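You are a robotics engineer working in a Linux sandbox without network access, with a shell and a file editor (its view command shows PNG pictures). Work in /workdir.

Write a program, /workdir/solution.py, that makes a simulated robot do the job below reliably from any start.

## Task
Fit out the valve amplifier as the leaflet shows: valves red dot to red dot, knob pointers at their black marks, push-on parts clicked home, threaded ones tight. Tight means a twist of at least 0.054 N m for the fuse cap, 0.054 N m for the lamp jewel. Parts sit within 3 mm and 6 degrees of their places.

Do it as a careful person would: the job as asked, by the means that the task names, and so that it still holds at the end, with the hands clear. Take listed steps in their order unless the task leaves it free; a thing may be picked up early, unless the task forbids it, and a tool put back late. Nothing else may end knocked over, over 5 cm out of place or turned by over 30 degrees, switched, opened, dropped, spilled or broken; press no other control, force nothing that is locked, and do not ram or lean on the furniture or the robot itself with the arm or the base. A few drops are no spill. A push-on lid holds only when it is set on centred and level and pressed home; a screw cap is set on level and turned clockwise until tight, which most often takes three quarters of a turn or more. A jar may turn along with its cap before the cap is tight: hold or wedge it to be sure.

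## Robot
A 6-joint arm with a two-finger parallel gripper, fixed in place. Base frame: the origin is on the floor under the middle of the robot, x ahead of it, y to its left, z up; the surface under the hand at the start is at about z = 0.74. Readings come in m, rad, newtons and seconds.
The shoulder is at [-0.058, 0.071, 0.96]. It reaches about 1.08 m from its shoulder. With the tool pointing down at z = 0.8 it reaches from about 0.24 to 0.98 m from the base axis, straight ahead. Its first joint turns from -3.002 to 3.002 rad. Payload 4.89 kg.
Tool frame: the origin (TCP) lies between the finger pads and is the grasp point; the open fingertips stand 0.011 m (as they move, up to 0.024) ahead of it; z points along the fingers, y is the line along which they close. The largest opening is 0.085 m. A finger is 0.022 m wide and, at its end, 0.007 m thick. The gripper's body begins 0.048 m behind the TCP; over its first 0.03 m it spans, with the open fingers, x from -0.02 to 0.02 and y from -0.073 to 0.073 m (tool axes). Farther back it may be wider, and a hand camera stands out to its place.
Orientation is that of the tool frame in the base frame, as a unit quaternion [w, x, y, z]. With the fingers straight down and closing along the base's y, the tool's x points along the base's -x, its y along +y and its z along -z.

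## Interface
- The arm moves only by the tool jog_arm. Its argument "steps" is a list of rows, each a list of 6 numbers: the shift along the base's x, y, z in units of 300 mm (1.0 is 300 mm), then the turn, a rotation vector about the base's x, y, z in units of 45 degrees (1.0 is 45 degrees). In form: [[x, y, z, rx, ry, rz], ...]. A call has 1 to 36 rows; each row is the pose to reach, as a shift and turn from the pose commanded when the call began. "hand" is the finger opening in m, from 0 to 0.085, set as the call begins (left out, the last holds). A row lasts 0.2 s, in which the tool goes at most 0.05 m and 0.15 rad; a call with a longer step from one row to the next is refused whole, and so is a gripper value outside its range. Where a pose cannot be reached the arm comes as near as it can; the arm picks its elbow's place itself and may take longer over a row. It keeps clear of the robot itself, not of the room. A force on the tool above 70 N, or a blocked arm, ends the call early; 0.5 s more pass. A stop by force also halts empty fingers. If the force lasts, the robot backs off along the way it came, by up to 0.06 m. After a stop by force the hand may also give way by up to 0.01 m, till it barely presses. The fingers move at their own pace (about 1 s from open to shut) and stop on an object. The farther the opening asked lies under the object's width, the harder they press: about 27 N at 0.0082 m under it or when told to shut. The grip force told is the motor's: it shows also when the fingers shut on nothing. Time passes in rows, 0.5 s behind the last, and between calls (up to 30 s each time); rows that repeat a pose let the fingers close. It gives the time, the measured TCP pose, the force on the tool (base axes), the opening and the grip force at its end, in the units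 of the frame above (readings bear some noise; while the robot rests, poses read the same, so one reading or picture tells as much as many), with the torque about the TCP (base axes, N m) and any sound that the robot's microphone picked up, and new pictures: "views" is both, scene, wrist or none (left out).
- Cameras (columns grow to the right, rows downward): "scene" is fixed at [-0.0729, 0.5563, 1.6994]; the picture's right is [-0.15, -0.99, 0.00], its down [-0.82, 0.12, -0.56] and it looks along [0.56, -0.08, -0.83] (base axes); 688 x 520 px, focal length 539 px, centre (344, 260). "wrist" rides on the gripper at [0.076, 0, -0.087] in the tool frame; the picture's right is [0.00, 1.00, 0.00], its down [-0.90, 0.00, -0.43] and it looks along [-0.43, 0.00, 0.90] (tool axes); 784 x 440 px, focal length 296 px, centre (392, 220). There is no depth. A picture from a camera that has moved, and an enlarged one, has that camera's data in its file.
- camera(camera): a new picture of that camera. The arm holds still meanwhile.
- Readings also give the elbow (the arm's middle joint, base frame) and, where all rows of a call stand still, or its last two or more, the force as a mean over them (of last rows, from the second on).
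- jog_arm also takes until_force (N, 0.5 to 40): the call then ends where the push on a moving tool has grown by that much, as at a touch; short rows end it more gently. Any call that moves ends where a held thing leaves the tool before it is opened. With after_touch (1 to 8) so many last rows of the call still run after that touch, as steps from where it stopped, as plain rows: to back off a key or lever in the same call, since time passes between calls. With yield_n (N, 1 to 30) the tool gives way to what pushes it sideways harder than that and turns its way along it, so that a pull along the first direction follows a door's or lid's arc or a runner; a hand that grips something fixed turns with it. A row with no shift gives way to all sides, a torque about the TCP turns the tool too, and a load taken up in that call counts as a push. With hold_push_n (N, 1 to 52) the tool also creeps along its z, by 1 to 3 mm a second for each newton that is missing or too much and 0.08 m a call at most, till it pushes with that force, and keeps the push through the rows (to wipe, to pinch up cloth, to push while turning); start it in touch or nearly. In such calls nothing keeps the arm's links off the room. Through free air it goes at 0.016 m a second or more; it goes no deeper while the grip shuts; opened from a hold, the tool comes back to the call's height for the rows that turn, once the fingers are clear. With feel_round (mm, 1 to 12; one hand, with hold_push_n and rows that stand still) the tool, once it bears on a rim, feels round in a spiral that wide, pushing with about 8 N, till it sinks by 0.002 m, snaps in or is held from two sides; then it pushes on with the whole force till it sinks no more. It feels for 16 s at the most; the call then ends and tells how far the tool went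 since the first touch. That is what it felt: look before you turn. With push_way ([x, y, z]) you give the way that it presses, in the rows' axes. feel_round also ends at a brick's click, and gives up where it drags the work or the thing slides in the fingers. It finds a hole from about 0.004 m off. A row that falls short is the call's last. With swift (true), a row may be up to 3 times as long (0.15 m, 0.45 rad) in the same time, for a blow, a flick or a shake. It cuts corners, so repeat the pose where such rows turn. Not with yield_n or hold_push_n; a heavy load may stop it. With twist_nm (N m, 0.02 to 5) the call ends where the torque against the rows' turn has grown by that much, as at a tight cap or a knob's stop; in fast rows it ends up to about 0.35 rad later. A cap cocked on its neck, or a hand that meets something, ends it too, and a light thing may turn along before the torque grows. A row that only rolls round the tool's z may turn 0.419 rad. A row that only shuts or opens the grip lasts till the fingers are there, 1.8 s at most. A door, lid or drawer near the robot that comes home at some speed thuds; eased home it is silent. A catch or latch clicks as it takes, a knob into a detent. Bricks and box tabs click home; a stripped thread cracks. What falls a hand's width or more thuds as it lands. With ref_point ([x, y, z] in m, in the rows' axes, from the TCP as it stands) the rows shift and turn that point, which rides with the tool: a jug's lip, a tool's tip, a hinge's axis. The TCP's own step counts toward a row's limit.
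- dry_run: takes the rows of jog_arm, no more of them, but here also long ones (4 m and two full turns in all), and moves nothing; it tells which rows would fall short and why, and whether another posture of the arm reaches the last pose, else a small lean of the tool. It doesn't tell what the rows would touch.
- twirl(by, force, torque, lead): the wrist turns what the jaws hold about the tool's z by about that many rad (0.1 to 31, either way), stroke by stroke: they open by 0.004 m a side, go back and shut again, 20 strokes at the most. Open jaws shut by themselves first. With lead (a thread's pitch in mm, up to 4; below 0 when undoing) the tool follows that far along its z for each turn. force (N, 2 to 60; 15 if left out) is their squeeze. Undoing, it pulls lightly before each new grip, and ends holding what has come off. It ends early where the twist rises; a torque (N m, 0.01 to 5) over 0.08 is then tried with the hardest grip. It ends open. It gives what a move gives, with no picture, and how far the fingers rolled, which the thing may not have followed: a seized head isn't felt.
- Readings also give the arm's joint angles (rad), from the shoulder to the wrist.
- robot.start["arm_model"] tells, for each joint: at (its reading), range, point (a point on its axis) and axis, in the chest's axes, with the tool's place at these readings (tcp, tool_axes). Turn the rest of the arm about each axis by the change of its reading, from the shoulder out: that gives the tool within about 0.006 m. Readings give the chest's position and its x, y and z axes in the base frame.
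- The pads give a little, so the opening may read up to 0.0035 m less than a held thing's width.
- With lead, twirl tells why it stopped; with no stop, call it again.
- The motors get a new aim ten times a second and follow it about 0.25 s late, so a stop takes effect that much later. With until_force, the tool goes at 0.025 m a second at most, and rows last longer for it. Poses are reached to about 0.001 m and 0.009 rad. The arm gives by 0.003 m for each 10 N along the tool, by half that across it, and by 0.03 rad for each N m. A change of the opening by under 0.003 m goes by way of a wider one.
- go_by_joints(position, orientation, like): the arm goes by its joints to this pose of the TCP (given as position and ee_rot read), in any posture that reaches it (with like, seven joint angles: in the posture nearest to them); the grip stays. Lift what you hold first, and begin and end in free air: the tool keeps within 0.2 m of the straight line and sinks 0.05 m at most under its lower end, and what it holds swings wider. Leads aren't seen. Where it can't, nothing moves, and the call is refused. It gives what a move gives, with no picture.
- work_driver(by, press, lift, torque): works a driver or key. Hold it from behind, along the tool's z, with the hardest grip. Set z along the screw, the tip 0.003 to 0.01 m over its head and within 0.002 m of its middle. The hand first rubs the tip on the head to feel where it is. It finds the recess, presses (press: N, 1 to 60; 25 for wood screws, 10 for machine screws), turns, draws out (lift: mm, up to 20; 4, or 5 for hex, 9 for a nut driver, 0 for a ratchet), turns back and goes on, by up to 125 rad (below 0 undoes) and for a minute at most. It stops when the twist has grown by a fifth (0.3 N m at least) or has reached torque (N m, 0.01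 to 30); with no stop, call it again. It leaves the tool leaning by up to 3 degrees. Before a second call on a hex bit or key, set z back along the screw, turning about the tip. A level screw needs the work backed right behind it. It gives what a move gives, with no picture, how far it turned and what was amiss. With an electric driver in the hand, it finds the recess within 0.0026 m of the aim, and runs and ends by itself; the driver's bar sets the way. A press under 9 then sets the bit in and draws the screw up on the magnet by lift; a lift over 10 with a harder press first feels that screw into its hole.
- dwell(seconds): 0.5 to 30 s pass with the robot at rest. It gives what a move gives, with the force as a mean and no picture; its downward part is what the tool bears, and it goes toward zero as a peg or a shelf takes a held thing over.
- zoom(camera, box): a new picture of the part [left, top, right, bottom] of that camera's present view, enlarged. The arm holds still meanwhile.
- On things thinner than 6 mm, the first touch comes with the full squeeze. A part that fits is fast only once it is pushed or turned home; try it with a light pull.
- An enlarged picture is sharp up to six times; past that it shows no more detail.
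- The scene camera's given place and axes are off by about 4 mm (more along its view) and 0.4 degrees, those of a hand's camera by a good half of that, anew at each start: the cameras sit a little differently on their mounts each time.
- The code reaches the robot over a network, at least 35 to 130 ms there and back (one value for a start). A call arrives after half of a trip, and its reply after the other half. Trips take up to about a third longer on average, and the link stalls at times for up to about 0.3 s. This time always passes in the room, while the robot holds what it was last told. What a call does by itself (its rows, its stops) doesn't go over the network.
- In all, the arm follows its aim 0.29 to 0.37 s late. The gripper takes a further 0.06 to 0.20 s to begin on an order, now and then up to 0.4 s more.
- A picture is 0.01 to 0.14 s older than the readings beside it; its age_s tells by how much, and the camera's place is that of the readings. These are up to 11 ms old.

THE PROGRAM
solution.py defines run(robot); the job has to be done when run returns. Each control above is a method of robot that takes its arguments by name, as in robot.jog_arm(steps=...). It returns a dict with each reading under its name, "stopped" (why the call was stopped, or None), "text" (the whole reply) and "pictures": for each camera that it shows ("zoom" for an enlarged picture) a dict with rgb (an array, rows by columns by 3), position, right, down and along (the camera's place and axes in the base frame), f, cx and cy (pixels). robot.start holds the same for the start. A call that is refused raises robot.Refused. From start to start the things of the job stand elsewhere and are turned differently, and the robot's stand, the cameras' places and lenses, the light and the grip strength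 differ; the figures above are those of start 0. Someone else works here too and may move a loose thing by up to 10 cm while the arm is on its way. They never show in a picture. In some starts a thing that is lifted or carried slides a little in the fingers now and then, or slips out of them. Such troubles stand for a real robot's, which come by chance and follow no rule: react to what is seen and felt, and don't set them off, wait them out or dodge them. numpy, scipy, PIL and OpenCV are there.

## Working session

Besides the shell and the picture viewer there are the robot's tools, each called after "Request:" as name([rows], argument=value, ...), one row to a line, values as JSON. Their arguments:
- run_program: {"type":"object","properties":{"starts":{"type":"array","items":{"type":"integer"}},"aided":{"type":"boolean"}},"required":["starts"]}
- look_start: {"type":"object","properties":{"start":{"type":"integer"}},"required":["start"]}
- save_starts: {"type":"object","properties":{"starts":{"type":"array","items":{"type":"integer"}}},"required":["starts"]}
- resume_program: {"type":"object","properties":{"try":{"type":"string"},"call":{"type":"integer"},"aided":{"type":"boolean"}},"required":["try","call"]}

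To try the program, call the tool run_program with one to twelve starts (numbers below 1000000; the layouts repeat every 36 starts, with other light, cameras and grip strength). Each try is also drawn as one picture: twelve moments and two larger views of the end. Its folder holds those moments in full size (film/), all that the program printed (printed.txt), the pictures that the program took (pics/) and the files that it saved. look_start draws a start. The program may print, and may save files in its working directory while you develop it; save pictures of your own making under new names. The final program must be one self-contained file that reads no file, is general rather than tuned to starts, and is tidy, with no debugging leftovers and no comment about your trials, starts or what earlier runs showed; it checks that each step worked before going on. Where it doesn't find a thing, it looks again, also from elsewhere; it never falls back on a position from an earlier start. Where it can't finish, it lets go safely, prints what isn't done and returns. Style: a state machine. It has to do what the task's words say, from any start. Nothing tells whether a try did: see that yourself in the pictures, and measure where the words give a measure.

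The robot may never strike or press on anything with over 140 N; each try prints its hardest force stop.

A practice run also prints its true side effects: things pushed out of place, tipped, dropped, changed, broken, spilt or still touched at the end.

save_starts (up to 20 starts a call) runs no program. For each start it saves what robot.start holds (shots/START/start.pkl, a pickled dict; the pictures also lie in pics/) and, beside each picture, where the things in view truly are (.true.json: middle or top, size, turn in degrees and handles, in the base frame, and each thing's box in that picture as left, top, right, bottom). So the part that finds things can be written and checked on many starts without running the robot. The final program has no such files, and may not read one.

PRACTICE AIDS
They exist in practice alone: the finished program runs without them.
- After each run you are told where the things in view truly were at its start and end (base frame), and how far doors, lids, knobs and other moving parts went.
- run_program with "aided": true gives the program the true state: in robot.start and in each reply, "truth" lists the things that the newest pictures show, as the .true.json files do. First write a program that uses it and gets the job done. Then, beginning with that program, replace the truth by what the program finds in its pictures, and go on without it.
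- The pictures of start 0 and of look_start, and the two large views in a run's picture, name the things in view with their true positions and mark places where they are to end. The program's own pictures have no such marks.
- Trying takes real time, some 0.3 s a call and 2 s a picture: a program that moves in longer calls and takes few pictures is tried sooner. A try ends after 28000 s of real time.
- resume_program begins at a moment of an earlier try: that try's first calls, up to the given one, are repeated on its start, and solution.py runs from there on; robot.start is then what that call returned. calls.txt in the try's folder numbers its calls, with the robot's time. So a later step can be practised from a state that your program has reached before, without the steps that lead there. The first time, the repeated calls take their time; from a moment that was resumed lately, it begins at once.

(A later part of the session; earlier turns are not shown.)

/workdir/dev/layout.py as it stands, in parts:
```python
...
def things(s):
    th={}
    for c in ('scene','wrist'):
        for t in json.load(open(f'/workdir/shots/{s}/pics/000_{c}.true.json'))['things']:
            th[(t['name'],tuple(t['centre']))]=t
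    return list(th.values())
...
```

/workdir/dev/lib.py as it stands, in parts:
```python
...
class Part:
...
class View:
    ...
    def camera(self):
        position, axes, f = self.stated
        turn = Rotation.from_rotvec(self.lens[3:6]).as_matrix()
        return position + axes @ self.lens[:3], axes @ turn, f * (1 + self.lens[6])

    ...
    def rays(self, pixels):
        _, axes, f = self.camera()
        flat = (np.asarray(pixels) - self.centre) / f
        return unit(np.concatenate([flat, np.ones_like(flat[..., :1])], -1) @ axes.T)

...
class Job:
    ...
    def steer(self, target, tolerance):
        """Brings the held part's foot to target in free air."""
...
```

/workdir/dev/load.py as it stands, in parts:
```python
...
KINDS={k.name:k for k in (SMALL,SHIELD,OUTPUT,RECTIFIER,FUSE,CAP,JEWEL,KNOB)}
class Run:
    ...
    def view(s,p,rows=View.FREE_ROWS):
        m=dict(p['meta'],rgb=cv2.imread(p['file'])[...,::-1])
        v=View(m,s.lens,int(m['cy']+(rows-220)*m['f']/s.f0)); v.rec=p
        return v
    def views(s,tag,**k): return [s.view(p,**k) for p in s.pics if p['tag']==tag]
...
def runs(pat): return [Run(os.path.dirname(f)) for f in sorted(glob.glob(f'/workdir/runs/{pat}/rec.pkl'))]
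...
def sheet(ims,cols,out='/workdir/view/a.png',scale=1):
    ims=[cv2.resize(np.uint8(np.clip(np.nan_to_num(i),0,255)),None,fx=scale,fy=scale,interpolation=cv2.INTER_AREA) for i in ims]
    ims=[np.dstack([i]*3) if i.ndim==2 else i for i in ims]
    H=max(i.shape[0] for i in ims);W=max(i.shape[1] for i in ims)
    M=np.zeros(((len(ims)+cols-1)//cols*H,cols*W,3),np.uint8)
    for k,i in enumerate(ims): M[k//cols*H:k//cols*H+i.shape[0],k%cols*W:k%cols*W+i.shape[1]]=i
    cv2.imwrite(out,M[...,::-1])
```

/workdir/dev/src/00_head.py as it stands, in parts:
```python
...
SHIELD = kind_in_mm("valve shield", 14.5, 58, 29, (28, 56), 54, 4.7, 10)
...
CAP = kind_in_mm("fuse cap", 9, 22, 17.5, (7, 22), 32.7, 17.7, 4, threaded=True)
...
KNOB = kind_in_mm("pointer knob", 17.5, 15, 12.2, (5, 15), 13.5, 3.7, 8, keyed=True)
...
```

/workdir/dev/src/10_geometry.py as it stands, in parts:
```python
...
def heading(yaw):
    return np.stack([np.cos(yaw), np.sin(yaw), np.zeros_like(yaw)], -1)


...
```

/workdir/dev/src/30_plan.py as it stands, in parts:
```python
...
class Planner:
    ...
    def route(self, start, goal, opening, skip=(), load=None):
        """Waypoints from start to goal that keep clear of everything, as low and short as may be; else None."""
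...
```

```bash
cd /workdir && f(){ grep -v -E "^(things|after trouble|chassis)" $1 | cut -c1-190; }; f runs/014_start115/log.txt | sed -n '128,156p;160,185p'; echo; f runs/014_start116/log.txt | sed -n '20,30p'; echo; f runs/014_start142/log.txt | sed -n '266,277p'
```

```text
snap carried in tool [-1.0, 0.1, 21.1] relyaw 0 tilt 0 [0.876, 0.934] w 0.029 [0.952, -0.059, 0.905]
STATE enter valve shield t 398.1 call 201
  steer [-1.506, -1.6093, -21.9955]
  steer [0.945, 1.6773, -1.6963]
  steer [0.045, -0.0227, -0.0963]
  probe [1.055, 0.3227, -1.3037] [-0.05, -0.16, -0.15]
STATE press valve shield t 405.5 call 204
   call 205 t 409.3 press stopped in row 15: the force on the tool changed by as much as was asked
  press [0.855, 0.0227, 19.8963] [0.02, -0.32, -0.01] False
   call 207 t 413.2 press stopped in row 9: the force on the tool changed by as much as was asked
  press [0.955, 0.1227, 19.8963] [-0.13, -0.15, 0.39] False
   call 209 t 417.6 press stopped in row 11: the force on the tool changed by as much as was asked
  press [1.055, 0.1227, 19.8963] [-0.01, -0.23, 0.17] False
   call 211 t 421.9 press stopped in row 10: the force on the tool changed by as much as was asked
  press [0.955, 0.1227, 19.8963] [-0.06, -0.21, -0.03] False
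   call 213 t 426.5 press stopped in row 12: the force on the tool changed by as much as was asked
  press [0.955, 0.2227, 19.8963] [0.03, -0.2, 0.37] False
   call 215 t 431.2 press stopped in row 13: the force on the tool changed by as much as was asked
  press [1.2794, 0.2066, 19.8958] [0.07, -0.16, 0.11] False
STATE release valve shield t 432.7 call 216
STATE verify valve shield t 436.6 call 218
   call 219 t 437.8 verify out of reach, approached as far as the arm can: row 1 (row 1: joint 3 at its end (1 is at the shoulder); short by 0.019 m and 0.0 rad)
   call 220 t 439.2 verify out of reach, approached as far as the arm can: row 2 (row 2: joint 3 at its end (1 is at the shoulder); short by 0.022 m and 0.0 rad)
   call 221 t 440.6 verify out of reach, approached as far as the arm can: row 1 (row 1: joint 3 at its end (1 is at the shoulder); short by 0.01 m and 0.0 rad)
TROUBLE the hand could not get to its place
STATE recover valve shield t 440.6 call 221
snap trouble in tool [-4.8, 3.1, 125.9] relyaw 0 tilt 1 [0.821, 0.88] w 0.0397 [0.952, -0.06, 0.851]
   call 224 t 442.4 trouble out of reach, approached as far as the arm can: row 1 (row 1: joint 3 at its end (1 is at the shoulder); short by 0.011 m and 0.017 rad)
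STATE survey valve shield t 442.4 call 224
TROUBLE the hand could not get to its place
STATE recover valve shield t 446.1 call 227
snap trouble in tool [-5.9, 7.3, 148.3] relyaw 0 tilt 1 [0.821, 0.88] w 0.0496 [0.952, -0.06, 0.851]
   call 230 t 447.9 trouble out of reach, approached as far as the arm can: row 1 (row 1: joint 3 at its end (1 is at the shoulder); short by 0.015 m and 0.017 rad)
STATE survey valve shield t 447.9 call 230
STATE choose valve shield t 480.1 call 250
STATE check_chassis valve shield t 480.1 call 250
STATE measure valve shield t 480.1 call 250
truth {'name': 'valve shield', 'centre': [0.653, 0.403, 0.769], 'size': [0.029, 0.029, 0.058], 'yaw': -13.0, 'tilt': 0, 'foot_top_z': [0.74, 0.798]}
STATE plan valve shield t 486.9 call 254
plan enter tilt 0.0 width 0.029 [0.653, 0.403, 0.7912, 1.1694, 0.0] [0.9499, -0.06, 0.802]
STATE pick valve shield t 486.9 call 254
snap before in tool [1.5, -1.2, 78.2] relyaw -80 tilt 0 [0.74, 0.798] w 0.0396 [0.653, 0.403, 0.769]
gripped [0.1, 0.2, -0.1289] 0.0287 [0.06, -0.03, -0.07]
snap gripped in tool [1.1, -0.5, 22.1] relyaw -81 tilt 0 [0.74, 0.798] w 0.0287 [0.653, 0.402, 0.769]
STATE carry valve shield t 500.1 call 262
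snap carried in tool [2.2, -0.1, 21.7] relyaw -83 tilt 18 [0.875, 0.94] w 0.0287 [0.947, -0.054, 0.908]
STATE enter valve shield t 504.6 call 264
  steer [1.7601, -4.563, -24.8039]
TROUBLE the valve shield met something
STATE recover valve shield t 507.3 call 265
snap trouble in tool [4.8, -0.1, 19.2] relyaw -88 tilt 43 [0.861, 0.925] w 0.0287 [0.948, -0.055, 0.893]

STATE press small valve t 138.8 call 69
  press [-0.7711, 0.6395, 12.301] [2.01, 0.02, 0.16] False
   call 73 t 148.1 press heard: snap
  press [0.005, 0.7254, -0.0998] [2.25, 0.85, 11.56] True
STATE release small valve t 150.4 call 75
STATE verify small valve t 154.4 call 77
   call 79 t 156.8 verify out of reach, approached as far as the arm can: row 2 (row 2: joint 3 at its end (1 is at the shoulder); short by 0.007 m and 0.0 rad)
   call 80 t 158.2 verify out of reach, approached as far as the arm can: row 1 (row 1: joint 3 at its end (1 is at the shoulder); short by 0.011 m and 0.0 rad)
   call 81 t 159.2 verify out of reach, approached as far as the arm can: row 1 (row 1: joint 3 at its end (1 is at the shoulder); short by 0.011 m and 0.017 rad)
TROUBLE the hand could not get to its place
STATE recover small valve t 159.2 call 81

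STATE press glass fuse t 655.2 call 359
   call 360 t 656.3 press stopped in row 2: the force on the tool changed by as much as was asked
  press [-0.6811, -0.0206, 0.2123] [0.06, 0.02, -0.02] False
STATE release glass fuse t 657.7 call 361
STATE verify glass fuse t 660.5 call 363
   call 364 t 661.6 verify out of reach, approached as far as the arm can: row 1 (row 1: joint 3 at its end (1 is at the shoulder); short by 0.01 m and 0.0 rad)
   call 365 t 662.9 verify out of reach, approached as far as the arm can: row 2 (row 2: joint 3 at its end (1 is at the shoulder); short by 0.021 m and 0.0 rad)
   call 366 t 663.9 verify out of reach, approached as far as the arm can: row 1 (row 1: joint 3 at its end (1 is at the shoulder); short by 0.011 m and 0.0 rad)
TROUBLE the hand could not get to its place
STATE recover glass fuse t 663.9 call 366
snap trouble in tool [-5.6, -1.9, 114.7] relyaw -1 tilt 0 [0.798, 0.83] w 0.0159 [0.935, -0.223, 0.814]
   call 369 t 665.4 trouble out of reach, approached as far as the arm can: row 1 (row 1: joint 3 at its end (1 is at the shoulder); short by 0.011 m and 0.0 rad)
```

```bash
cd /workdir && cat > dev/ana.py <<'EOF'
import glob,re,sys,numpy as np
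for f in sorted(glob.glob(f'runs/{sys.argv[1]}/log.txt')):
    print('==',f.split('/')[1]); name=None; g=None
    for l in open(f):
        if l.startswith('STATE'): name=' '.join(l.split()[2:4])
        m=re.match(r'snap (\w+) in tool (\[.*?\]) relyaw (-?\d+) tilt (\d+)',l)
        if m:
            v=(np.array(eval(m[2])),int(m[3]),int(m[4]))
            if m[1]=='gripped': g=v
            if m[1]=='carried' and g:
                d=v[0]-g[0]; dy=(v[1]-g[1]+180)%360-180
                if abs(d).max()>1.5 or abs(dy)>2 or (abs(v[2]-g[2])>1 and g[2]<45): print('  slide',name,d.round(1),dy,g[2],v[2])
        if 'not seen' in l and 'carried' in l: print('  ',name,l.strip())
        if l.startswith('MOVED') or l.startswith('  felt') : print('  ',name,l.strip())
        if l.startswith('TROUBLE') and 'could not get' not in l: print('  ',name,l.strip())
        if l.startswith('FITTED'):
            m=re.match(r'FITTED (.*) (\[.*\]) (-?\d+) (\d+)',l); d=np.array(eval(m[2]))
            keyed=any(k in m[1] for k in('small','output','rect','knob'))
            if abs(d[:2]).max()>1.6 or (abs(d[2])>1.2 and 'cap' not in m[1] and 'jewel' not in m[1]) or (keyed and abs(int(m[3]))>2) or int(m[4])>1: print('  ',l.strip())
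EOF
python3 dev/ana.py '014*'
```

```text
== 014_start109
  slide small valve [-0.4  0.7  1.1] 5 0 0
   FITTED small valve [-0.1, -1.5, 0.0] 5 0
   FITTED valve shield [-0.2, -1.7, 1.0] 131 0
  slide rectifier valve [-0.5  0.3  0. ] 62 90 0
   glass fuse felt [-0.3471, 0.2916, -20.889] [0.63, -1.14, 2.17]
== 014_start112
   glass fuse felt [1.0196, -0.3326, -20.8984] [-0.68, 0.89, 2.2]
   fuse cap TROUBLE the fuse cap is not between the fingers
== 014_start115
  slide small valve [ 0.2 -0.1  0. ] 7 0 0
   FITTED small valve [-0.9, 0.0, 0.0] 7 0
  slide small valve [ 1.2 -0.7  2.2] 56 90 2
  slide valve shield [ 1.1  0.4 -0.4] -2 0 18
   valve shield TROUBLE the valve shield met something
== 014_start116
== 014_start117
== 014_start121
  slide small valve [-0.4  0.  -0.5] -5 0 0
   FITTED small valve [0.3, -0.6, 0.0] -6 0
   small valve TROUBLE the fingers met something on the way down
  slide small valve [ 0.2 -0.2  2.5] 0 1 1
   rectifier valve TROUBLE the fingers met something on the way down
   rectifier valve TROUBLE there is no room to grip the rectifier valve
   rectifier valve TROUBLE there is no room to grip the rectifier valve
  slide fuse cap [ 0.6 -0.1 -0.6] 24 0 1
== 014_start123
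  slide small valve [ 0.4 -0.2  0.4] -12 0 0
   FITTED small valve [0.1, -0.3, 1.0] -11 0
  slide valve shield [ 0.5 -0.9 -2.5] 0 0 0
   rectifier valve felt [-0.166, -0.1963, -12.988] [-0.68, -1.6, 1.9]
   glass fuse felt [0.7747, 0.218, -20.8788] [-1.24, -0.13, 1.85]
   fuse cap TROUBLE the fuse cap is not between the fingers
  slide fuse cap [ 1.2  0.3 -0.5] 13 1 1
  slide lamp jewel [-0.2 -0.8  0.6] -6 0 1
  slide pointer knob [-0.5 -0.3 -2.3] 0 0 1
== 014_start125
  slide small valve [-1.   0.2  1.2] 3 0 0
   FITTED small valve [0.1, 0.4, 0.0] 3 0
  slide valve shield [-0.2  0.7 -3.3] 0 0 1
  slide valve shield [-1.  -0.8 -2.8] 2 0 0
   FITTED valve shield [2.4, -1.8, 19.0] 32 3
  slide rectifier valve [ 0.9 -0.2 -1.3] 5 90 1
  slide glass fuse [-0.1 -0.1  0. ] 25 0 0
== 014_start130
   glass fuse felt [0.3142, 0.6373, -20.9024] [0.57, 0.22, 3.67]
== 014_start138
== 014_start140
  slide small valve [ 0.3 -0.3 -0.2] -16 0 0
   FITTED small valve [-0.7, 0.2, 0.0] -13 0
   rectifier valve TROUBLE there is no room to grip the rectifier valve
   rectifier valve TROUBLE there is no room to grip the rectifier valve
   rectifier valve TROUBLE there is no room to grip the rectifier valve
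   pointer knob felt [-1.3862, 0.3555, -9.8933] [-1.93, -0.12, 3.68]
  slide pointer knob [-0.6  0.4 -2.2] -1 0 0
== 014_start142
  slide output valve [ 1.2 -0.1  2.9] -4 0 0
   FITTED output valve [0.3, 0.3, 0.0] -4 0
   glass fuse felt [-0.5198, -0.5295, -20.574] [0.19, 1.08, 1.81]
```

```bash
cd /workdir && f(){ grep -v -E "^(things|after trouble|chassis)" $1 | cut -c1-170; }; f runs/014_start125/log.txt | grep -n -B22 -A3 "FITTED valve shield \[2.4" | cut -c1-150; for s in 109 117 130 138 140; do echo == $s; grep -E "window|torque|undo|heard" runs/014_start$s/log.txt | grep -v -E "press heard" | awk '{if($1=="torque"||$1=="undo") printf "%s:%s ", substr($1,1,1), $2; else print "\n" $0}' | cut -c1-200; done
```

```text
138-snap gripped in tool [0.4, 0.4, 21.9] relyaw 0 tilt 0 [0.74, 0.798] w 0.0288 [0.75, 0.413, 0.769]
139-STATE carry valve shield t 382.1 call 203
140-snap carried in tool [-0.6, -0.4, 19.1] relyaw 2 tilt 0 [0.88, 0.938] w 0.0288 [0.841, 0.001, 0.909]
141-STATE enter valve shield t 386.5 call 205
142-  steer [1.0048, -0.2006, -23.4065]
143-  steer [-0.1924, 0.1029, 0.9935]
144-  probe [0.4924, -0.8029, -1.2935] [0.15, 0.01, -0.27]
145-STATE press valve shield t 391.5 call 207
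146-   call 208 t 395.1 press stopped in row 15: the force on the tool changed by as much as was asked
147-  press [1.1924, -0.4029, 17.3065] [-0.19, 0.38, 0.24] False
148-   call 210 t 399.1 press stopped in row 10: the force on the tool changed by as much as was asked
149-  press [1.2924, -0.5029, 17.2065] [-0.01, 0.15, 0.1] False
150-   call 212 t 403.4 press stopped in row 11: the force on the tool changed by as much as was asked
151-  press [1.3924, -0.6029, 17.2065] [-0.04, -0.01, 0.62] False
152-   call 214 t 407.8 press stopped in row 11: the force on the tool changed by as much as was asked
153-  press [1.3924, -0.8029, 17.1065] [0.36, 0.14, 0.25] False
154-   call 216 t 412.2 press stopped in row 12: the force on the tool changed by as much as was asked
155-  press [1.4924, -0.8029, 17.1065] [0.21, -0.01, 0.13] False
156-   call 218 t 416.7 press stopped in row 12: the force on the tool changed by as much as was asked
157-  press [1.2924, -0.6029, 17.0065] [-0.09, 0.03, 0.23] False
158-STATE release valve shield t 418.2 call 219
159-STATE verify valve shield t 422.4 call 221
160:FITTED valve shield [2.4, -1.8, 19.0] 32 3
161-STATE choose valve shield t 425.5 call 225
162-STATE check_chassis output valve t 425.5 call 225
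163-STATE measure output valve t 425.5 call 225
== 109

window 0.87 1.56

   call 398 t 748.1 tighten stopped in row 9: the torque grew by the amount asked; the commanded pose is now the measured one
t:0.031 t:0.1203 t:0.2219 t:0.1331 t:0.051 u:-0.1 u:-0.0899 u:-0.0901 u:-0.1104 u:-0.1001 u:-0.0603 
window 1.71 0.66

   call 486 t 922.6 tighten stopped in row 5: the torque grew by the amount asked; the commanded pose is now the measured one
t:0.0291 t:0.2181 t:0.2111 t:0.1591 t:0.1689 u:-0.1104 u:-0.1199 u:-0.1102 u:-0.0794 u:-0.0893 u:-0.0679 
== 117

window 1.59 1.23

   call 376 t 746.6 tighten stopped in row 16: the torque grew by the amount asked; the commanded pose is now the measured one
t:0.2744 t:0.2369 t:0.1334 t:0.1561 t:0.2433 u:-0.0621 u:-0.0328 u:-0.0716 u:-0.0422 u:0.0448 u:-0.0117 
window 0.69 1.68

   call 457 t 936.8 tighten stopped in row 11: the torque grew by the amount asked; the commanded pose is now the measured one
t:0.0906 t:0.2625 t:0.1933 t:0.0822 t:0.1952 u:-0.0846 u:-0.135 u:-0.065 u:-0.1152 u:-0.0652 u:-0.096 
== 130

window 0.57 0.6

   call 421 t 836.4 tighten stopped in row 7: the torque grew by the amount asked; the commanded pose is now the measured one
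t:0.1551 t:0.2065 t:0.1815 t:0.0826 t:0.2361 u:-0.0675 u:-0.115 u:-0.0648 u:-0.0443 u:-0.081 u:0.0111 
window 0.12 0.21

   call 705 t 1256.4 tighten stopped in row 3: the torque grew by the amount asked; the commanded pose is now the measured one
t:0.134 t:0.2765 t:0.3609 t:0.3115 t:0.1985 u:-0.1318 u:-0.0982 u:-0.1312 u:-0.0403 u:-0.0422 u:-0.054 
== 138

window 1.23 1.23

   call 385 t 691.6 tighten stopped in row 4: the torque grew by the amount asked; the commanded pose is now the measured one
t:0.0832 t:0.0942 t:0.1725 t:0.2015 t:0.1113 u:0.02 u:-0.0702 u:-0.0603 u:-0.0585 u:-0.0676 u:-0.0103 
window 1.2 1.2

   call 477 t 862.4 tighten stopped in row 7: the torque grew by the amount asked; the commanded pose is now the measured one
t:0.087 t:0.0955 t:0.159 t:0.1593 t:0.0777 u:-0.0293 u:0.0105 u:-0.0699 u:-0.0797 u:-0.0908 u:-0.0802 
== 140

window 0.87 1.59

   call 433 t 723.0 tighten stopped in row 12: the torque grew by the amount asked; the commanded pose is now the measured one
t:0.0879 t:0.0592 t:0.1297 t:0.2 t:0.1594 u:-0.0103 u:-0.0596 u:-0.05 u:-0.0893 u:-0.0404 u:-0.0601 
window 2.16 2.37

   call 514 t 873.8 tighten stopped in row 19: the torque grew by the amount asked; the commanded pose is now the measured one
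t:0.1215 t:0.2301 t:0.159 t:0.121 t:0.1307 u:-0.108 u:-0.1287 u:-0.079 u:-0.1088 u:-0.1086 u:-0.1286 
   call 606 t 1032.9 enter the tool went since the first touch: [-0.0018, 0.0001, -0.009] | heard: snap | stopped in row 3: it sank and bears again, or is held from two sides; the commanded pose is no
```

```bash
cd /workdir && f(){ grep -v -E "^(things|after trouble|chassis)" $1 | cut -c1-200; }; f runs/014_start112/log.txt | grep -B12 -A4 "not between" ; f runs/014_start121/log.txt | grep -B9 -A3 "met something on" ; for s in 109 112 117 123 125 130 138; do tail -2 runs/014_start$s/log.txt | grep STATE; done; grep -h probe runs/014_start*/log.txt | wc -l; for f in runs/014_start*/log.txt; do awk '/^STATE enter/{n=$3" "$4} /probe/{ if (n ~ /knob/) print}' $f; done | cut -c1-80
```

```text
STATE release glass fuse t 589.3 call 315
STATE verify glass fuse t 592.2 call 317
FITTED glass fuse [-0.3, 0.1, 0.0] 30 0
STATE choose glass fuse t 595.6 call 321
STATE check_chassis fuse cap t 595.6 call 321
STATE measure fuse cap t 595.6 call 321
truth {'name': 'fuse cap', 'centre': [0.846, -0.602, 0.751], 'size': [0.018, 0.018, 0.022], 'yaw': 14.0, 'tilt': 0, 'foot_top_z': [0.74, 0.762]}
STATE plan fuse cap t 607.0 call 326
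plan enter tilt -24.0 width 0.0175 [0.8441, -0.5945, 0.7733, 1.8151, -0.4189] [0.7503, -0.3931, 0.815]
STATE pick fuse cap t 607.0 call 326
snap before in tool [-66.6, 22.7, 50.2] relyaw -96 tilt 0 [0.74, 0.762] w 0.0279 [0.812, -0.561, 0.751]
gripped [0.4629, 0.5284, 0.1049] 0.0002 [-0.05, -0.14, 0.25]
TROUBLE the fuse cap is not between the fingers
STATE recover fuse cap t 615.6 call 332
snap trouble in tool [-45.6, 23.6, 4.2] relyaw -96 tilt 0 [0.74, 0.762] w 0.0002 [0.812, -0.561, 0.751]
STATE survey fuse cap t 617.0 call 335
STATE choose fuse cap t 655.5 call 357
FITTED small valve [1.2, -0.1, 0.0] 0 0
STATE choose small valve t 190.7 call 107
STATE check_chassis small valve t 190.7 call 107
STATE measure small valve t 190.7 call 107
truth {'name': 'small valve', 'centre': [-0.15, 0.574, 0.766], 'size': [0.021, 0.021, 0.052], 'yaw': 172.0, 'tilt': 0, 'foot_top_z': [0.74, 0.792]}
STATE plan small valve t 195.9 call 111
plan enter tilt 0.0 width 0.021 [-0.15, 0.574, 0.7887, 3.5256, 0.0] [0.254, 0.8006, 0.8]
STATE pick small valve t 195.9 call 111
snap before in tool [0.2, 0.2, 68.8] relyaw -30 tilt 0 [0.74, 0.792] w 0.0314 [-0.15, 0.574, 0.766]
TROUBLE the fingers met something on the way down
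STATE recover small valve t 206.6 call 115
snap trouble in tool [0.0, 0.4, 19.4] relyaw -30 tilt 0 [0.74, 0.792] w 0.0314 [-0.15, 0.574, 0.766]
STATE survey small valve t 207.9 call 118
--
STATE check_chassis rectifier valve t 615.6 call 330
STATE measure rectifier valve t 615.6 call 330
truth {'name': 'rectifier valve', 'centre': [0.451, 0.533, 0.756], 'size': [0.032, 0.032, 0.102], 'yaw': -102.0, 'tilt': 90, 'foot_top_z': [0.74, 0.772]}
lying ends [[104.5386962890625, 61.14649963378906, 43.241798400878906], [97.24579620361328, 98.03279876708984, 92.47879791259766]]
STATE plan rectifier valve t 621.5 call 335
plan set_down tilt 55.0 width 0.031 [0.4257, 0.5384, 0.7682, 2.9322, -0.6109] [0.4241, 0.5401, 0.74]
STATE pick rectifier valve t 621.5 call 335
snap before in tool [-14.1, 1.0, 66.1] relyaw 90 tilt 90 [0.74, 0.772] w 0.041 [0.451, 0.533, 0.756]
   call 338 t 628.7 before stopped in row 10: the force on the tool changed by as much as was asked
TROUBLE the fingers met something on the way down
STATE recover rectifier valve t 628.7 call 338
snap trouble in tool [6.1, 1.8, 37.4] relyaw 90 tilt 90 [0.74, 0.772] w 0.041 [0.451, 0.533, 0.756]
STATE survey rectifier valve t 630.0 call 341
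STATE choose pointer knob t 1132.0 call 606
STATE finish pointer knob t 1132.0 call 606
STATE choose pointer knob t 1220.4 call 630
STATE finish pointer knob t 1220.4 call 630
STATE choose pointer knob t 1119.5 call 561
STATE finish pointer knob t 1119.5 call 561
STATE choose pointer knob t 1212.1 call 632
STATE finish pointer knob t 1212.1 call 632
STATE choose pointer knob t 1166.3 call 612
STATE finish pointer knob t 1166.3 call 612
STATE choose pointer knob t 1437.5 call 809
STATE finish pointer knob t 1437.5 call 809
STATE choose pointer knob t 1089.7 call 604
STATE finish pointer knob t 1089.7 call 604
149
  probe [0.5229, -0.0242, -1.0998] [-0.17, -0.36, 0.76]
  probe [-0.3408, 0.1785, -1.4018] [0.23, -0.16, 0.69]
  probe [0.5167, 0.02, -0.8092] [-0.25, -0.45, 1.46]
  probe [0.3898, 0.0777, -0.7961] [-0.06, 0.21, -0.08]
  probe [-0.7311, -0.2108, -0.5975] [0.06, -0.06, 0.04]
  probe [0.4913, 0.7228, -0.9976] [-0.38, -0.37, 1.36]
  probe [0.0702, 0.055, -1.2998] [-0.35, 0.24, 1.24]
  probe [-0.1689, 0.3019, -0.8767] [0.41, 0.19, -0.03]
  probe [0.2848, 0.8309, -1.3014] [0.04, -0.07, -0.08]
  probe [0.3773, -0.2384, -1.5992] [0.01, 0.07, 0.79]
  probe [0.087, 0.5158, -0.899] [0.14, -0.04, 0.38]
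  probe [0.2974, -0.3356, -0.7996] [-0.09, 0.0, -0.13]
  probe [-0.0114, -0.7601, -0.8063] [0.18, 0.09, -0.22]
  probe [0.2005, 0.5677, -1.4009] [-0.16, 0.1, -0.23]
  probe [-0.7522, -0.0236, -2.2997] [0.06, 0.49, 0.45]
  probe [-0.3053, -0.0911, -0.9003] [-0.08, -0.17, 0.29]
  probe [0.4293, -0.3371, -1.0015] [-0.51, 0.55, 1.68]
  probe [-0.1165, 0.0971, -1.0976] [-0.63, -0.12, 1.39]
  probe [0.0654, -0.1399, -1.6968] [0.56, 2.68, -0.05]
  probe [0.1819, -0.151, -1.7977] [0.02, -0.09, -0.06]
  probe [-0.0837, 0.0311, -2.1991] [0.01, 0.45, 0.31]
  probe [0.3198, 0.0235, -0.8977] [0.12, -0.32, 0.13]
  probe [0.2195, 0.042, -0.8997] [-0.79, -0.35, 1.83]
  probe [-0.5333, 0.1881, -1.8032] [0.93, -0.89, 1.59]
  probe [-0.3642, 0.0295, -1.3075] [-0.4, 0.44, 1.51]
  probe [-0.2295, 0.2859, -0.8002] [-1.64, 0.15, 4.07]
  probe [0.0622, -0.1449, -0.7001] [-0.17, 0.07, -0.07]
```

```bash
cd /workdir/dev
cat > t_sheet.py <<'EOF'
from load import *
import sys
def part_of(t):
    k = KINDS[t['name']]; c = np.array(t['centre']); y = np.radians(t['yaw'])
    if t['tilt'] > 20: return Part(k, c - heading(y - np.pi / 2) * k.height / 2, heading(y - np.pi / 2))
    foot = np.r_[c[:2], t['foot_top_z'][0]]
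    if k is KNOB: foot = foot - 0.0024 * heading(y + np.pi / 2)
    return Part(k, foot, yaw=y)
def target(v):
    """truth part nearest to the middle of the zoom"""
    ray=v.rays(np.array(v.rgb.shape[1::-1])/2); best=None
    for t in v.rec['truth']:
        if t['name'] in KINDS:
            p=part_of(t); d=min(np.linalg.norm(np.cross(q-v.position,ray)) for q in (p.middle,p.foot+p.axis*p.kind.height))
            if p.kind in (SHIELD,CAP): d-=0.004
            if best is None or d<best[0]: best=(d,p)
    return best[1] if best and best[0]<0.02 else None
if __name__=='__main__':
    tag=sys.argv[1]; n=int(sys.argv[2]); R=runs('014*'); ims={k:[] for k in KINDS}
    for r in R:
        seen=set()
        for v in r.views(tag):
            p=target(v)
            if p and p.upright and p.kind.name not in seen:
                seen.add(p.kind.name); s=190/max(v.rgb.shape[:2]); ims[p.kind.name].append(cv2.resize(v.rgb,None,fx=s,fy=s,interpolation=cv2.INTER_AREA))
    sheet([ (ims[k]+[np.zeros((5,5,3))]*n)[i] for k in KINDS for i in range(n)],n)
    print(v.rgb.shape, v.camera()[2])
EOF
python3 t_sheet.py close 9
```

```text
(440, 784, 3) 1425.2307630626826
```

View /workdir/view/a.png

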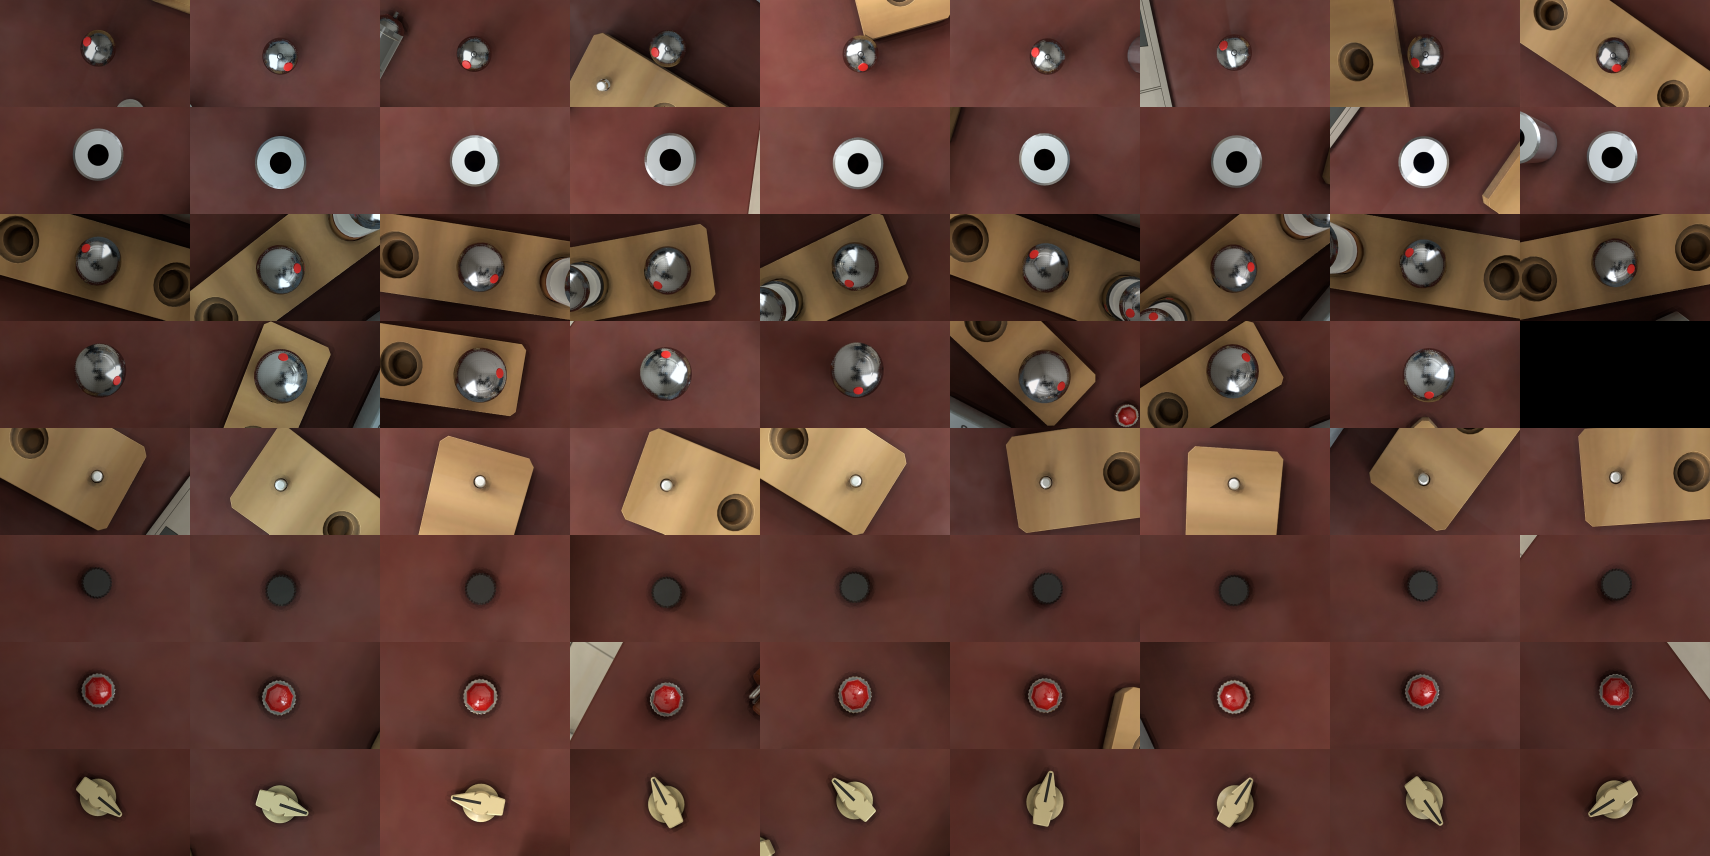

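```bash
cd /workdir/dev && cat > t_sheet2.py <<'EOF'
from t_sheet import *
tags=sys.argv[1].split(','); R=runs(sys.argv[2]); ims=[]; size=int(sys.argv[3])
want=sys.argv[4].split(',') if len(sys.argv)>4 else list(KINDS)
for k in KINDS:
    if not any(w in k for w in want): continue
    for r in R:
        for tag in tags:
            got=np.zeros((5,5,3))
            for p in r.pics:
                if p['tag']!=tag: continue
                if tag in('gripped','carried','before'):
                    c=[t for t in p['truth'] if t['name'] in KINDS]
                    if not c: continue
                    t=min(c,key=lambda t:np.linalg.norm(np.array(t['centre'])-p['tool']['position']))
                    if t['name']!=k: continue
                    v=r.view(p,rows=440)
                else:
                    v=r.view(p); q=target(v)
                    if not q or q.kind.name!=k: continue
                w=v.rgb.shape[1]; im=v.rgb[:,w//2-260:w//2+260]; s=size/im.shape[1]; got=cv2.resize(im,None,fx=s,fy=s,interpolation=cv2.INTER_AREA); break
            ims.append(got)
sheet(ims,len(R)*len(tags))
EOF
python3 t_sheet2.py oblique,before,gripped,carried '014_start1[02][93]' 230
```

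```text
(no output)
```

View /workdir/view/a.png

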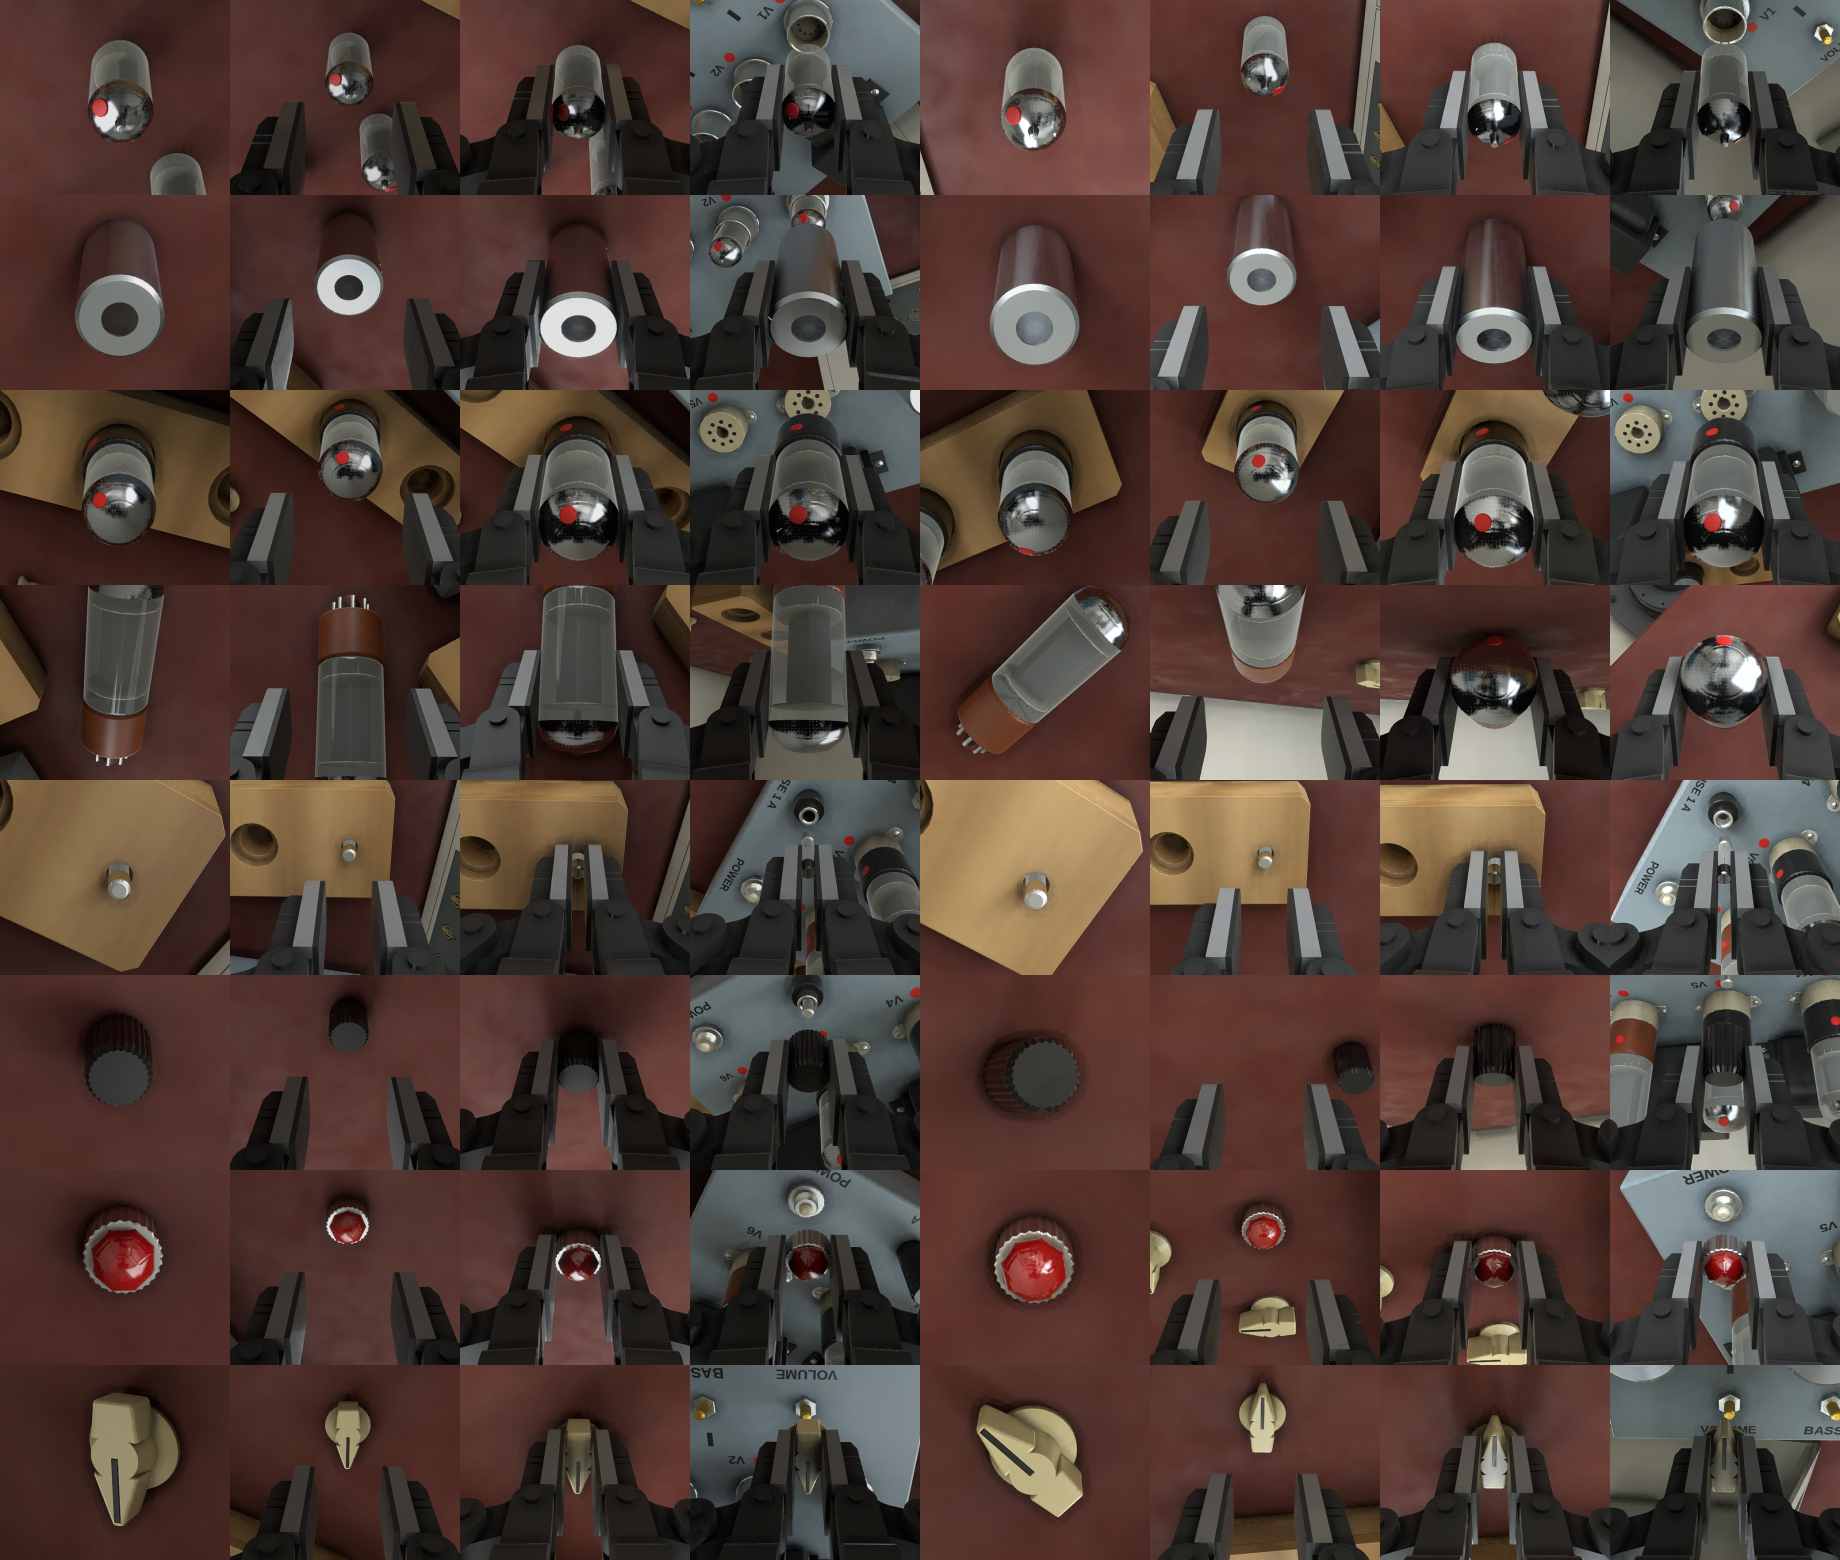

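```bash
cd /workdir && for f in runs/014_start*/log.txt; do awk '/^STATE press/{n=$3" "$4; c=0} /^  press/{ if ($NF=="True") c++} /heard: snap/{h=1} /^STATE enter/{h=0} /^STATE (release|tighten)/{ if(n!="") print n, c, h; n=""}' $f; done | sort | uniq -c; for f in runs/014_start*/log.txt; do grep "stroke.*True" $f | awk '{printf "%s ", $2}'; done; echo; grep -h "heard" runs/014_start*/log.txt | sed 's/.*t [0-9.]* \([a-z_]*\) .*heard: \([a-z, ]*\).*/\1 \2/' | sort | uniq -c
cd dev; cat > t_surv.py <<'EOF'
from t_sheet import *
r=runs(sys.argv[1])[0]; V=r.views('survey'); print([v.rgb.shape for v in V]); sheet([v.rgb for v in V],3,scale=0.75)
print(set(t['name'] for r in runs('01[234]*') for t in r.things()))
EOF
python3 t_surv.py 014_start140
```

```text
      9 fuse cap 0 0
     10 glass fuse 0 0
      9 lamp jewel 0 0
     20 output valve 1 1
      1 pointer knob 0 1
     26 pointer knob 1 1
      1 rectifier valve 0 1
      7 rectifier valve 1 1
      1 small valve 0 0
     33 small valve 1 1
      7 valve shield 0 0
     25 valve shield 1 1
18.8642 18.748 18.7314 18.6493 20.4418 18.637 18.8906 18.6957 18.7776 18.7378 18.8239 18.7337 18.8757 18.5593 18.8235 18.7528 19.5744 18.6807 
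      2 enter snap 
     59 press snap
     52 press snap 
[(440, 784, 3), (440, 784, 3), (439, 784, 3), (440, 784, 3), (439, 784, 3), (440, 784, 3), (439, 784, 3), (440, 784, 3), (439, 784, 3), (440, 784, 3)]
{'rectifier valve', 'pointer knob', 'glass fuse', 'leaflet', 'valve shield', 'fuse cap', 'small valve', 'valve holder', 'lamp jewel', 'amplifier chassis', 'output valve'}
```

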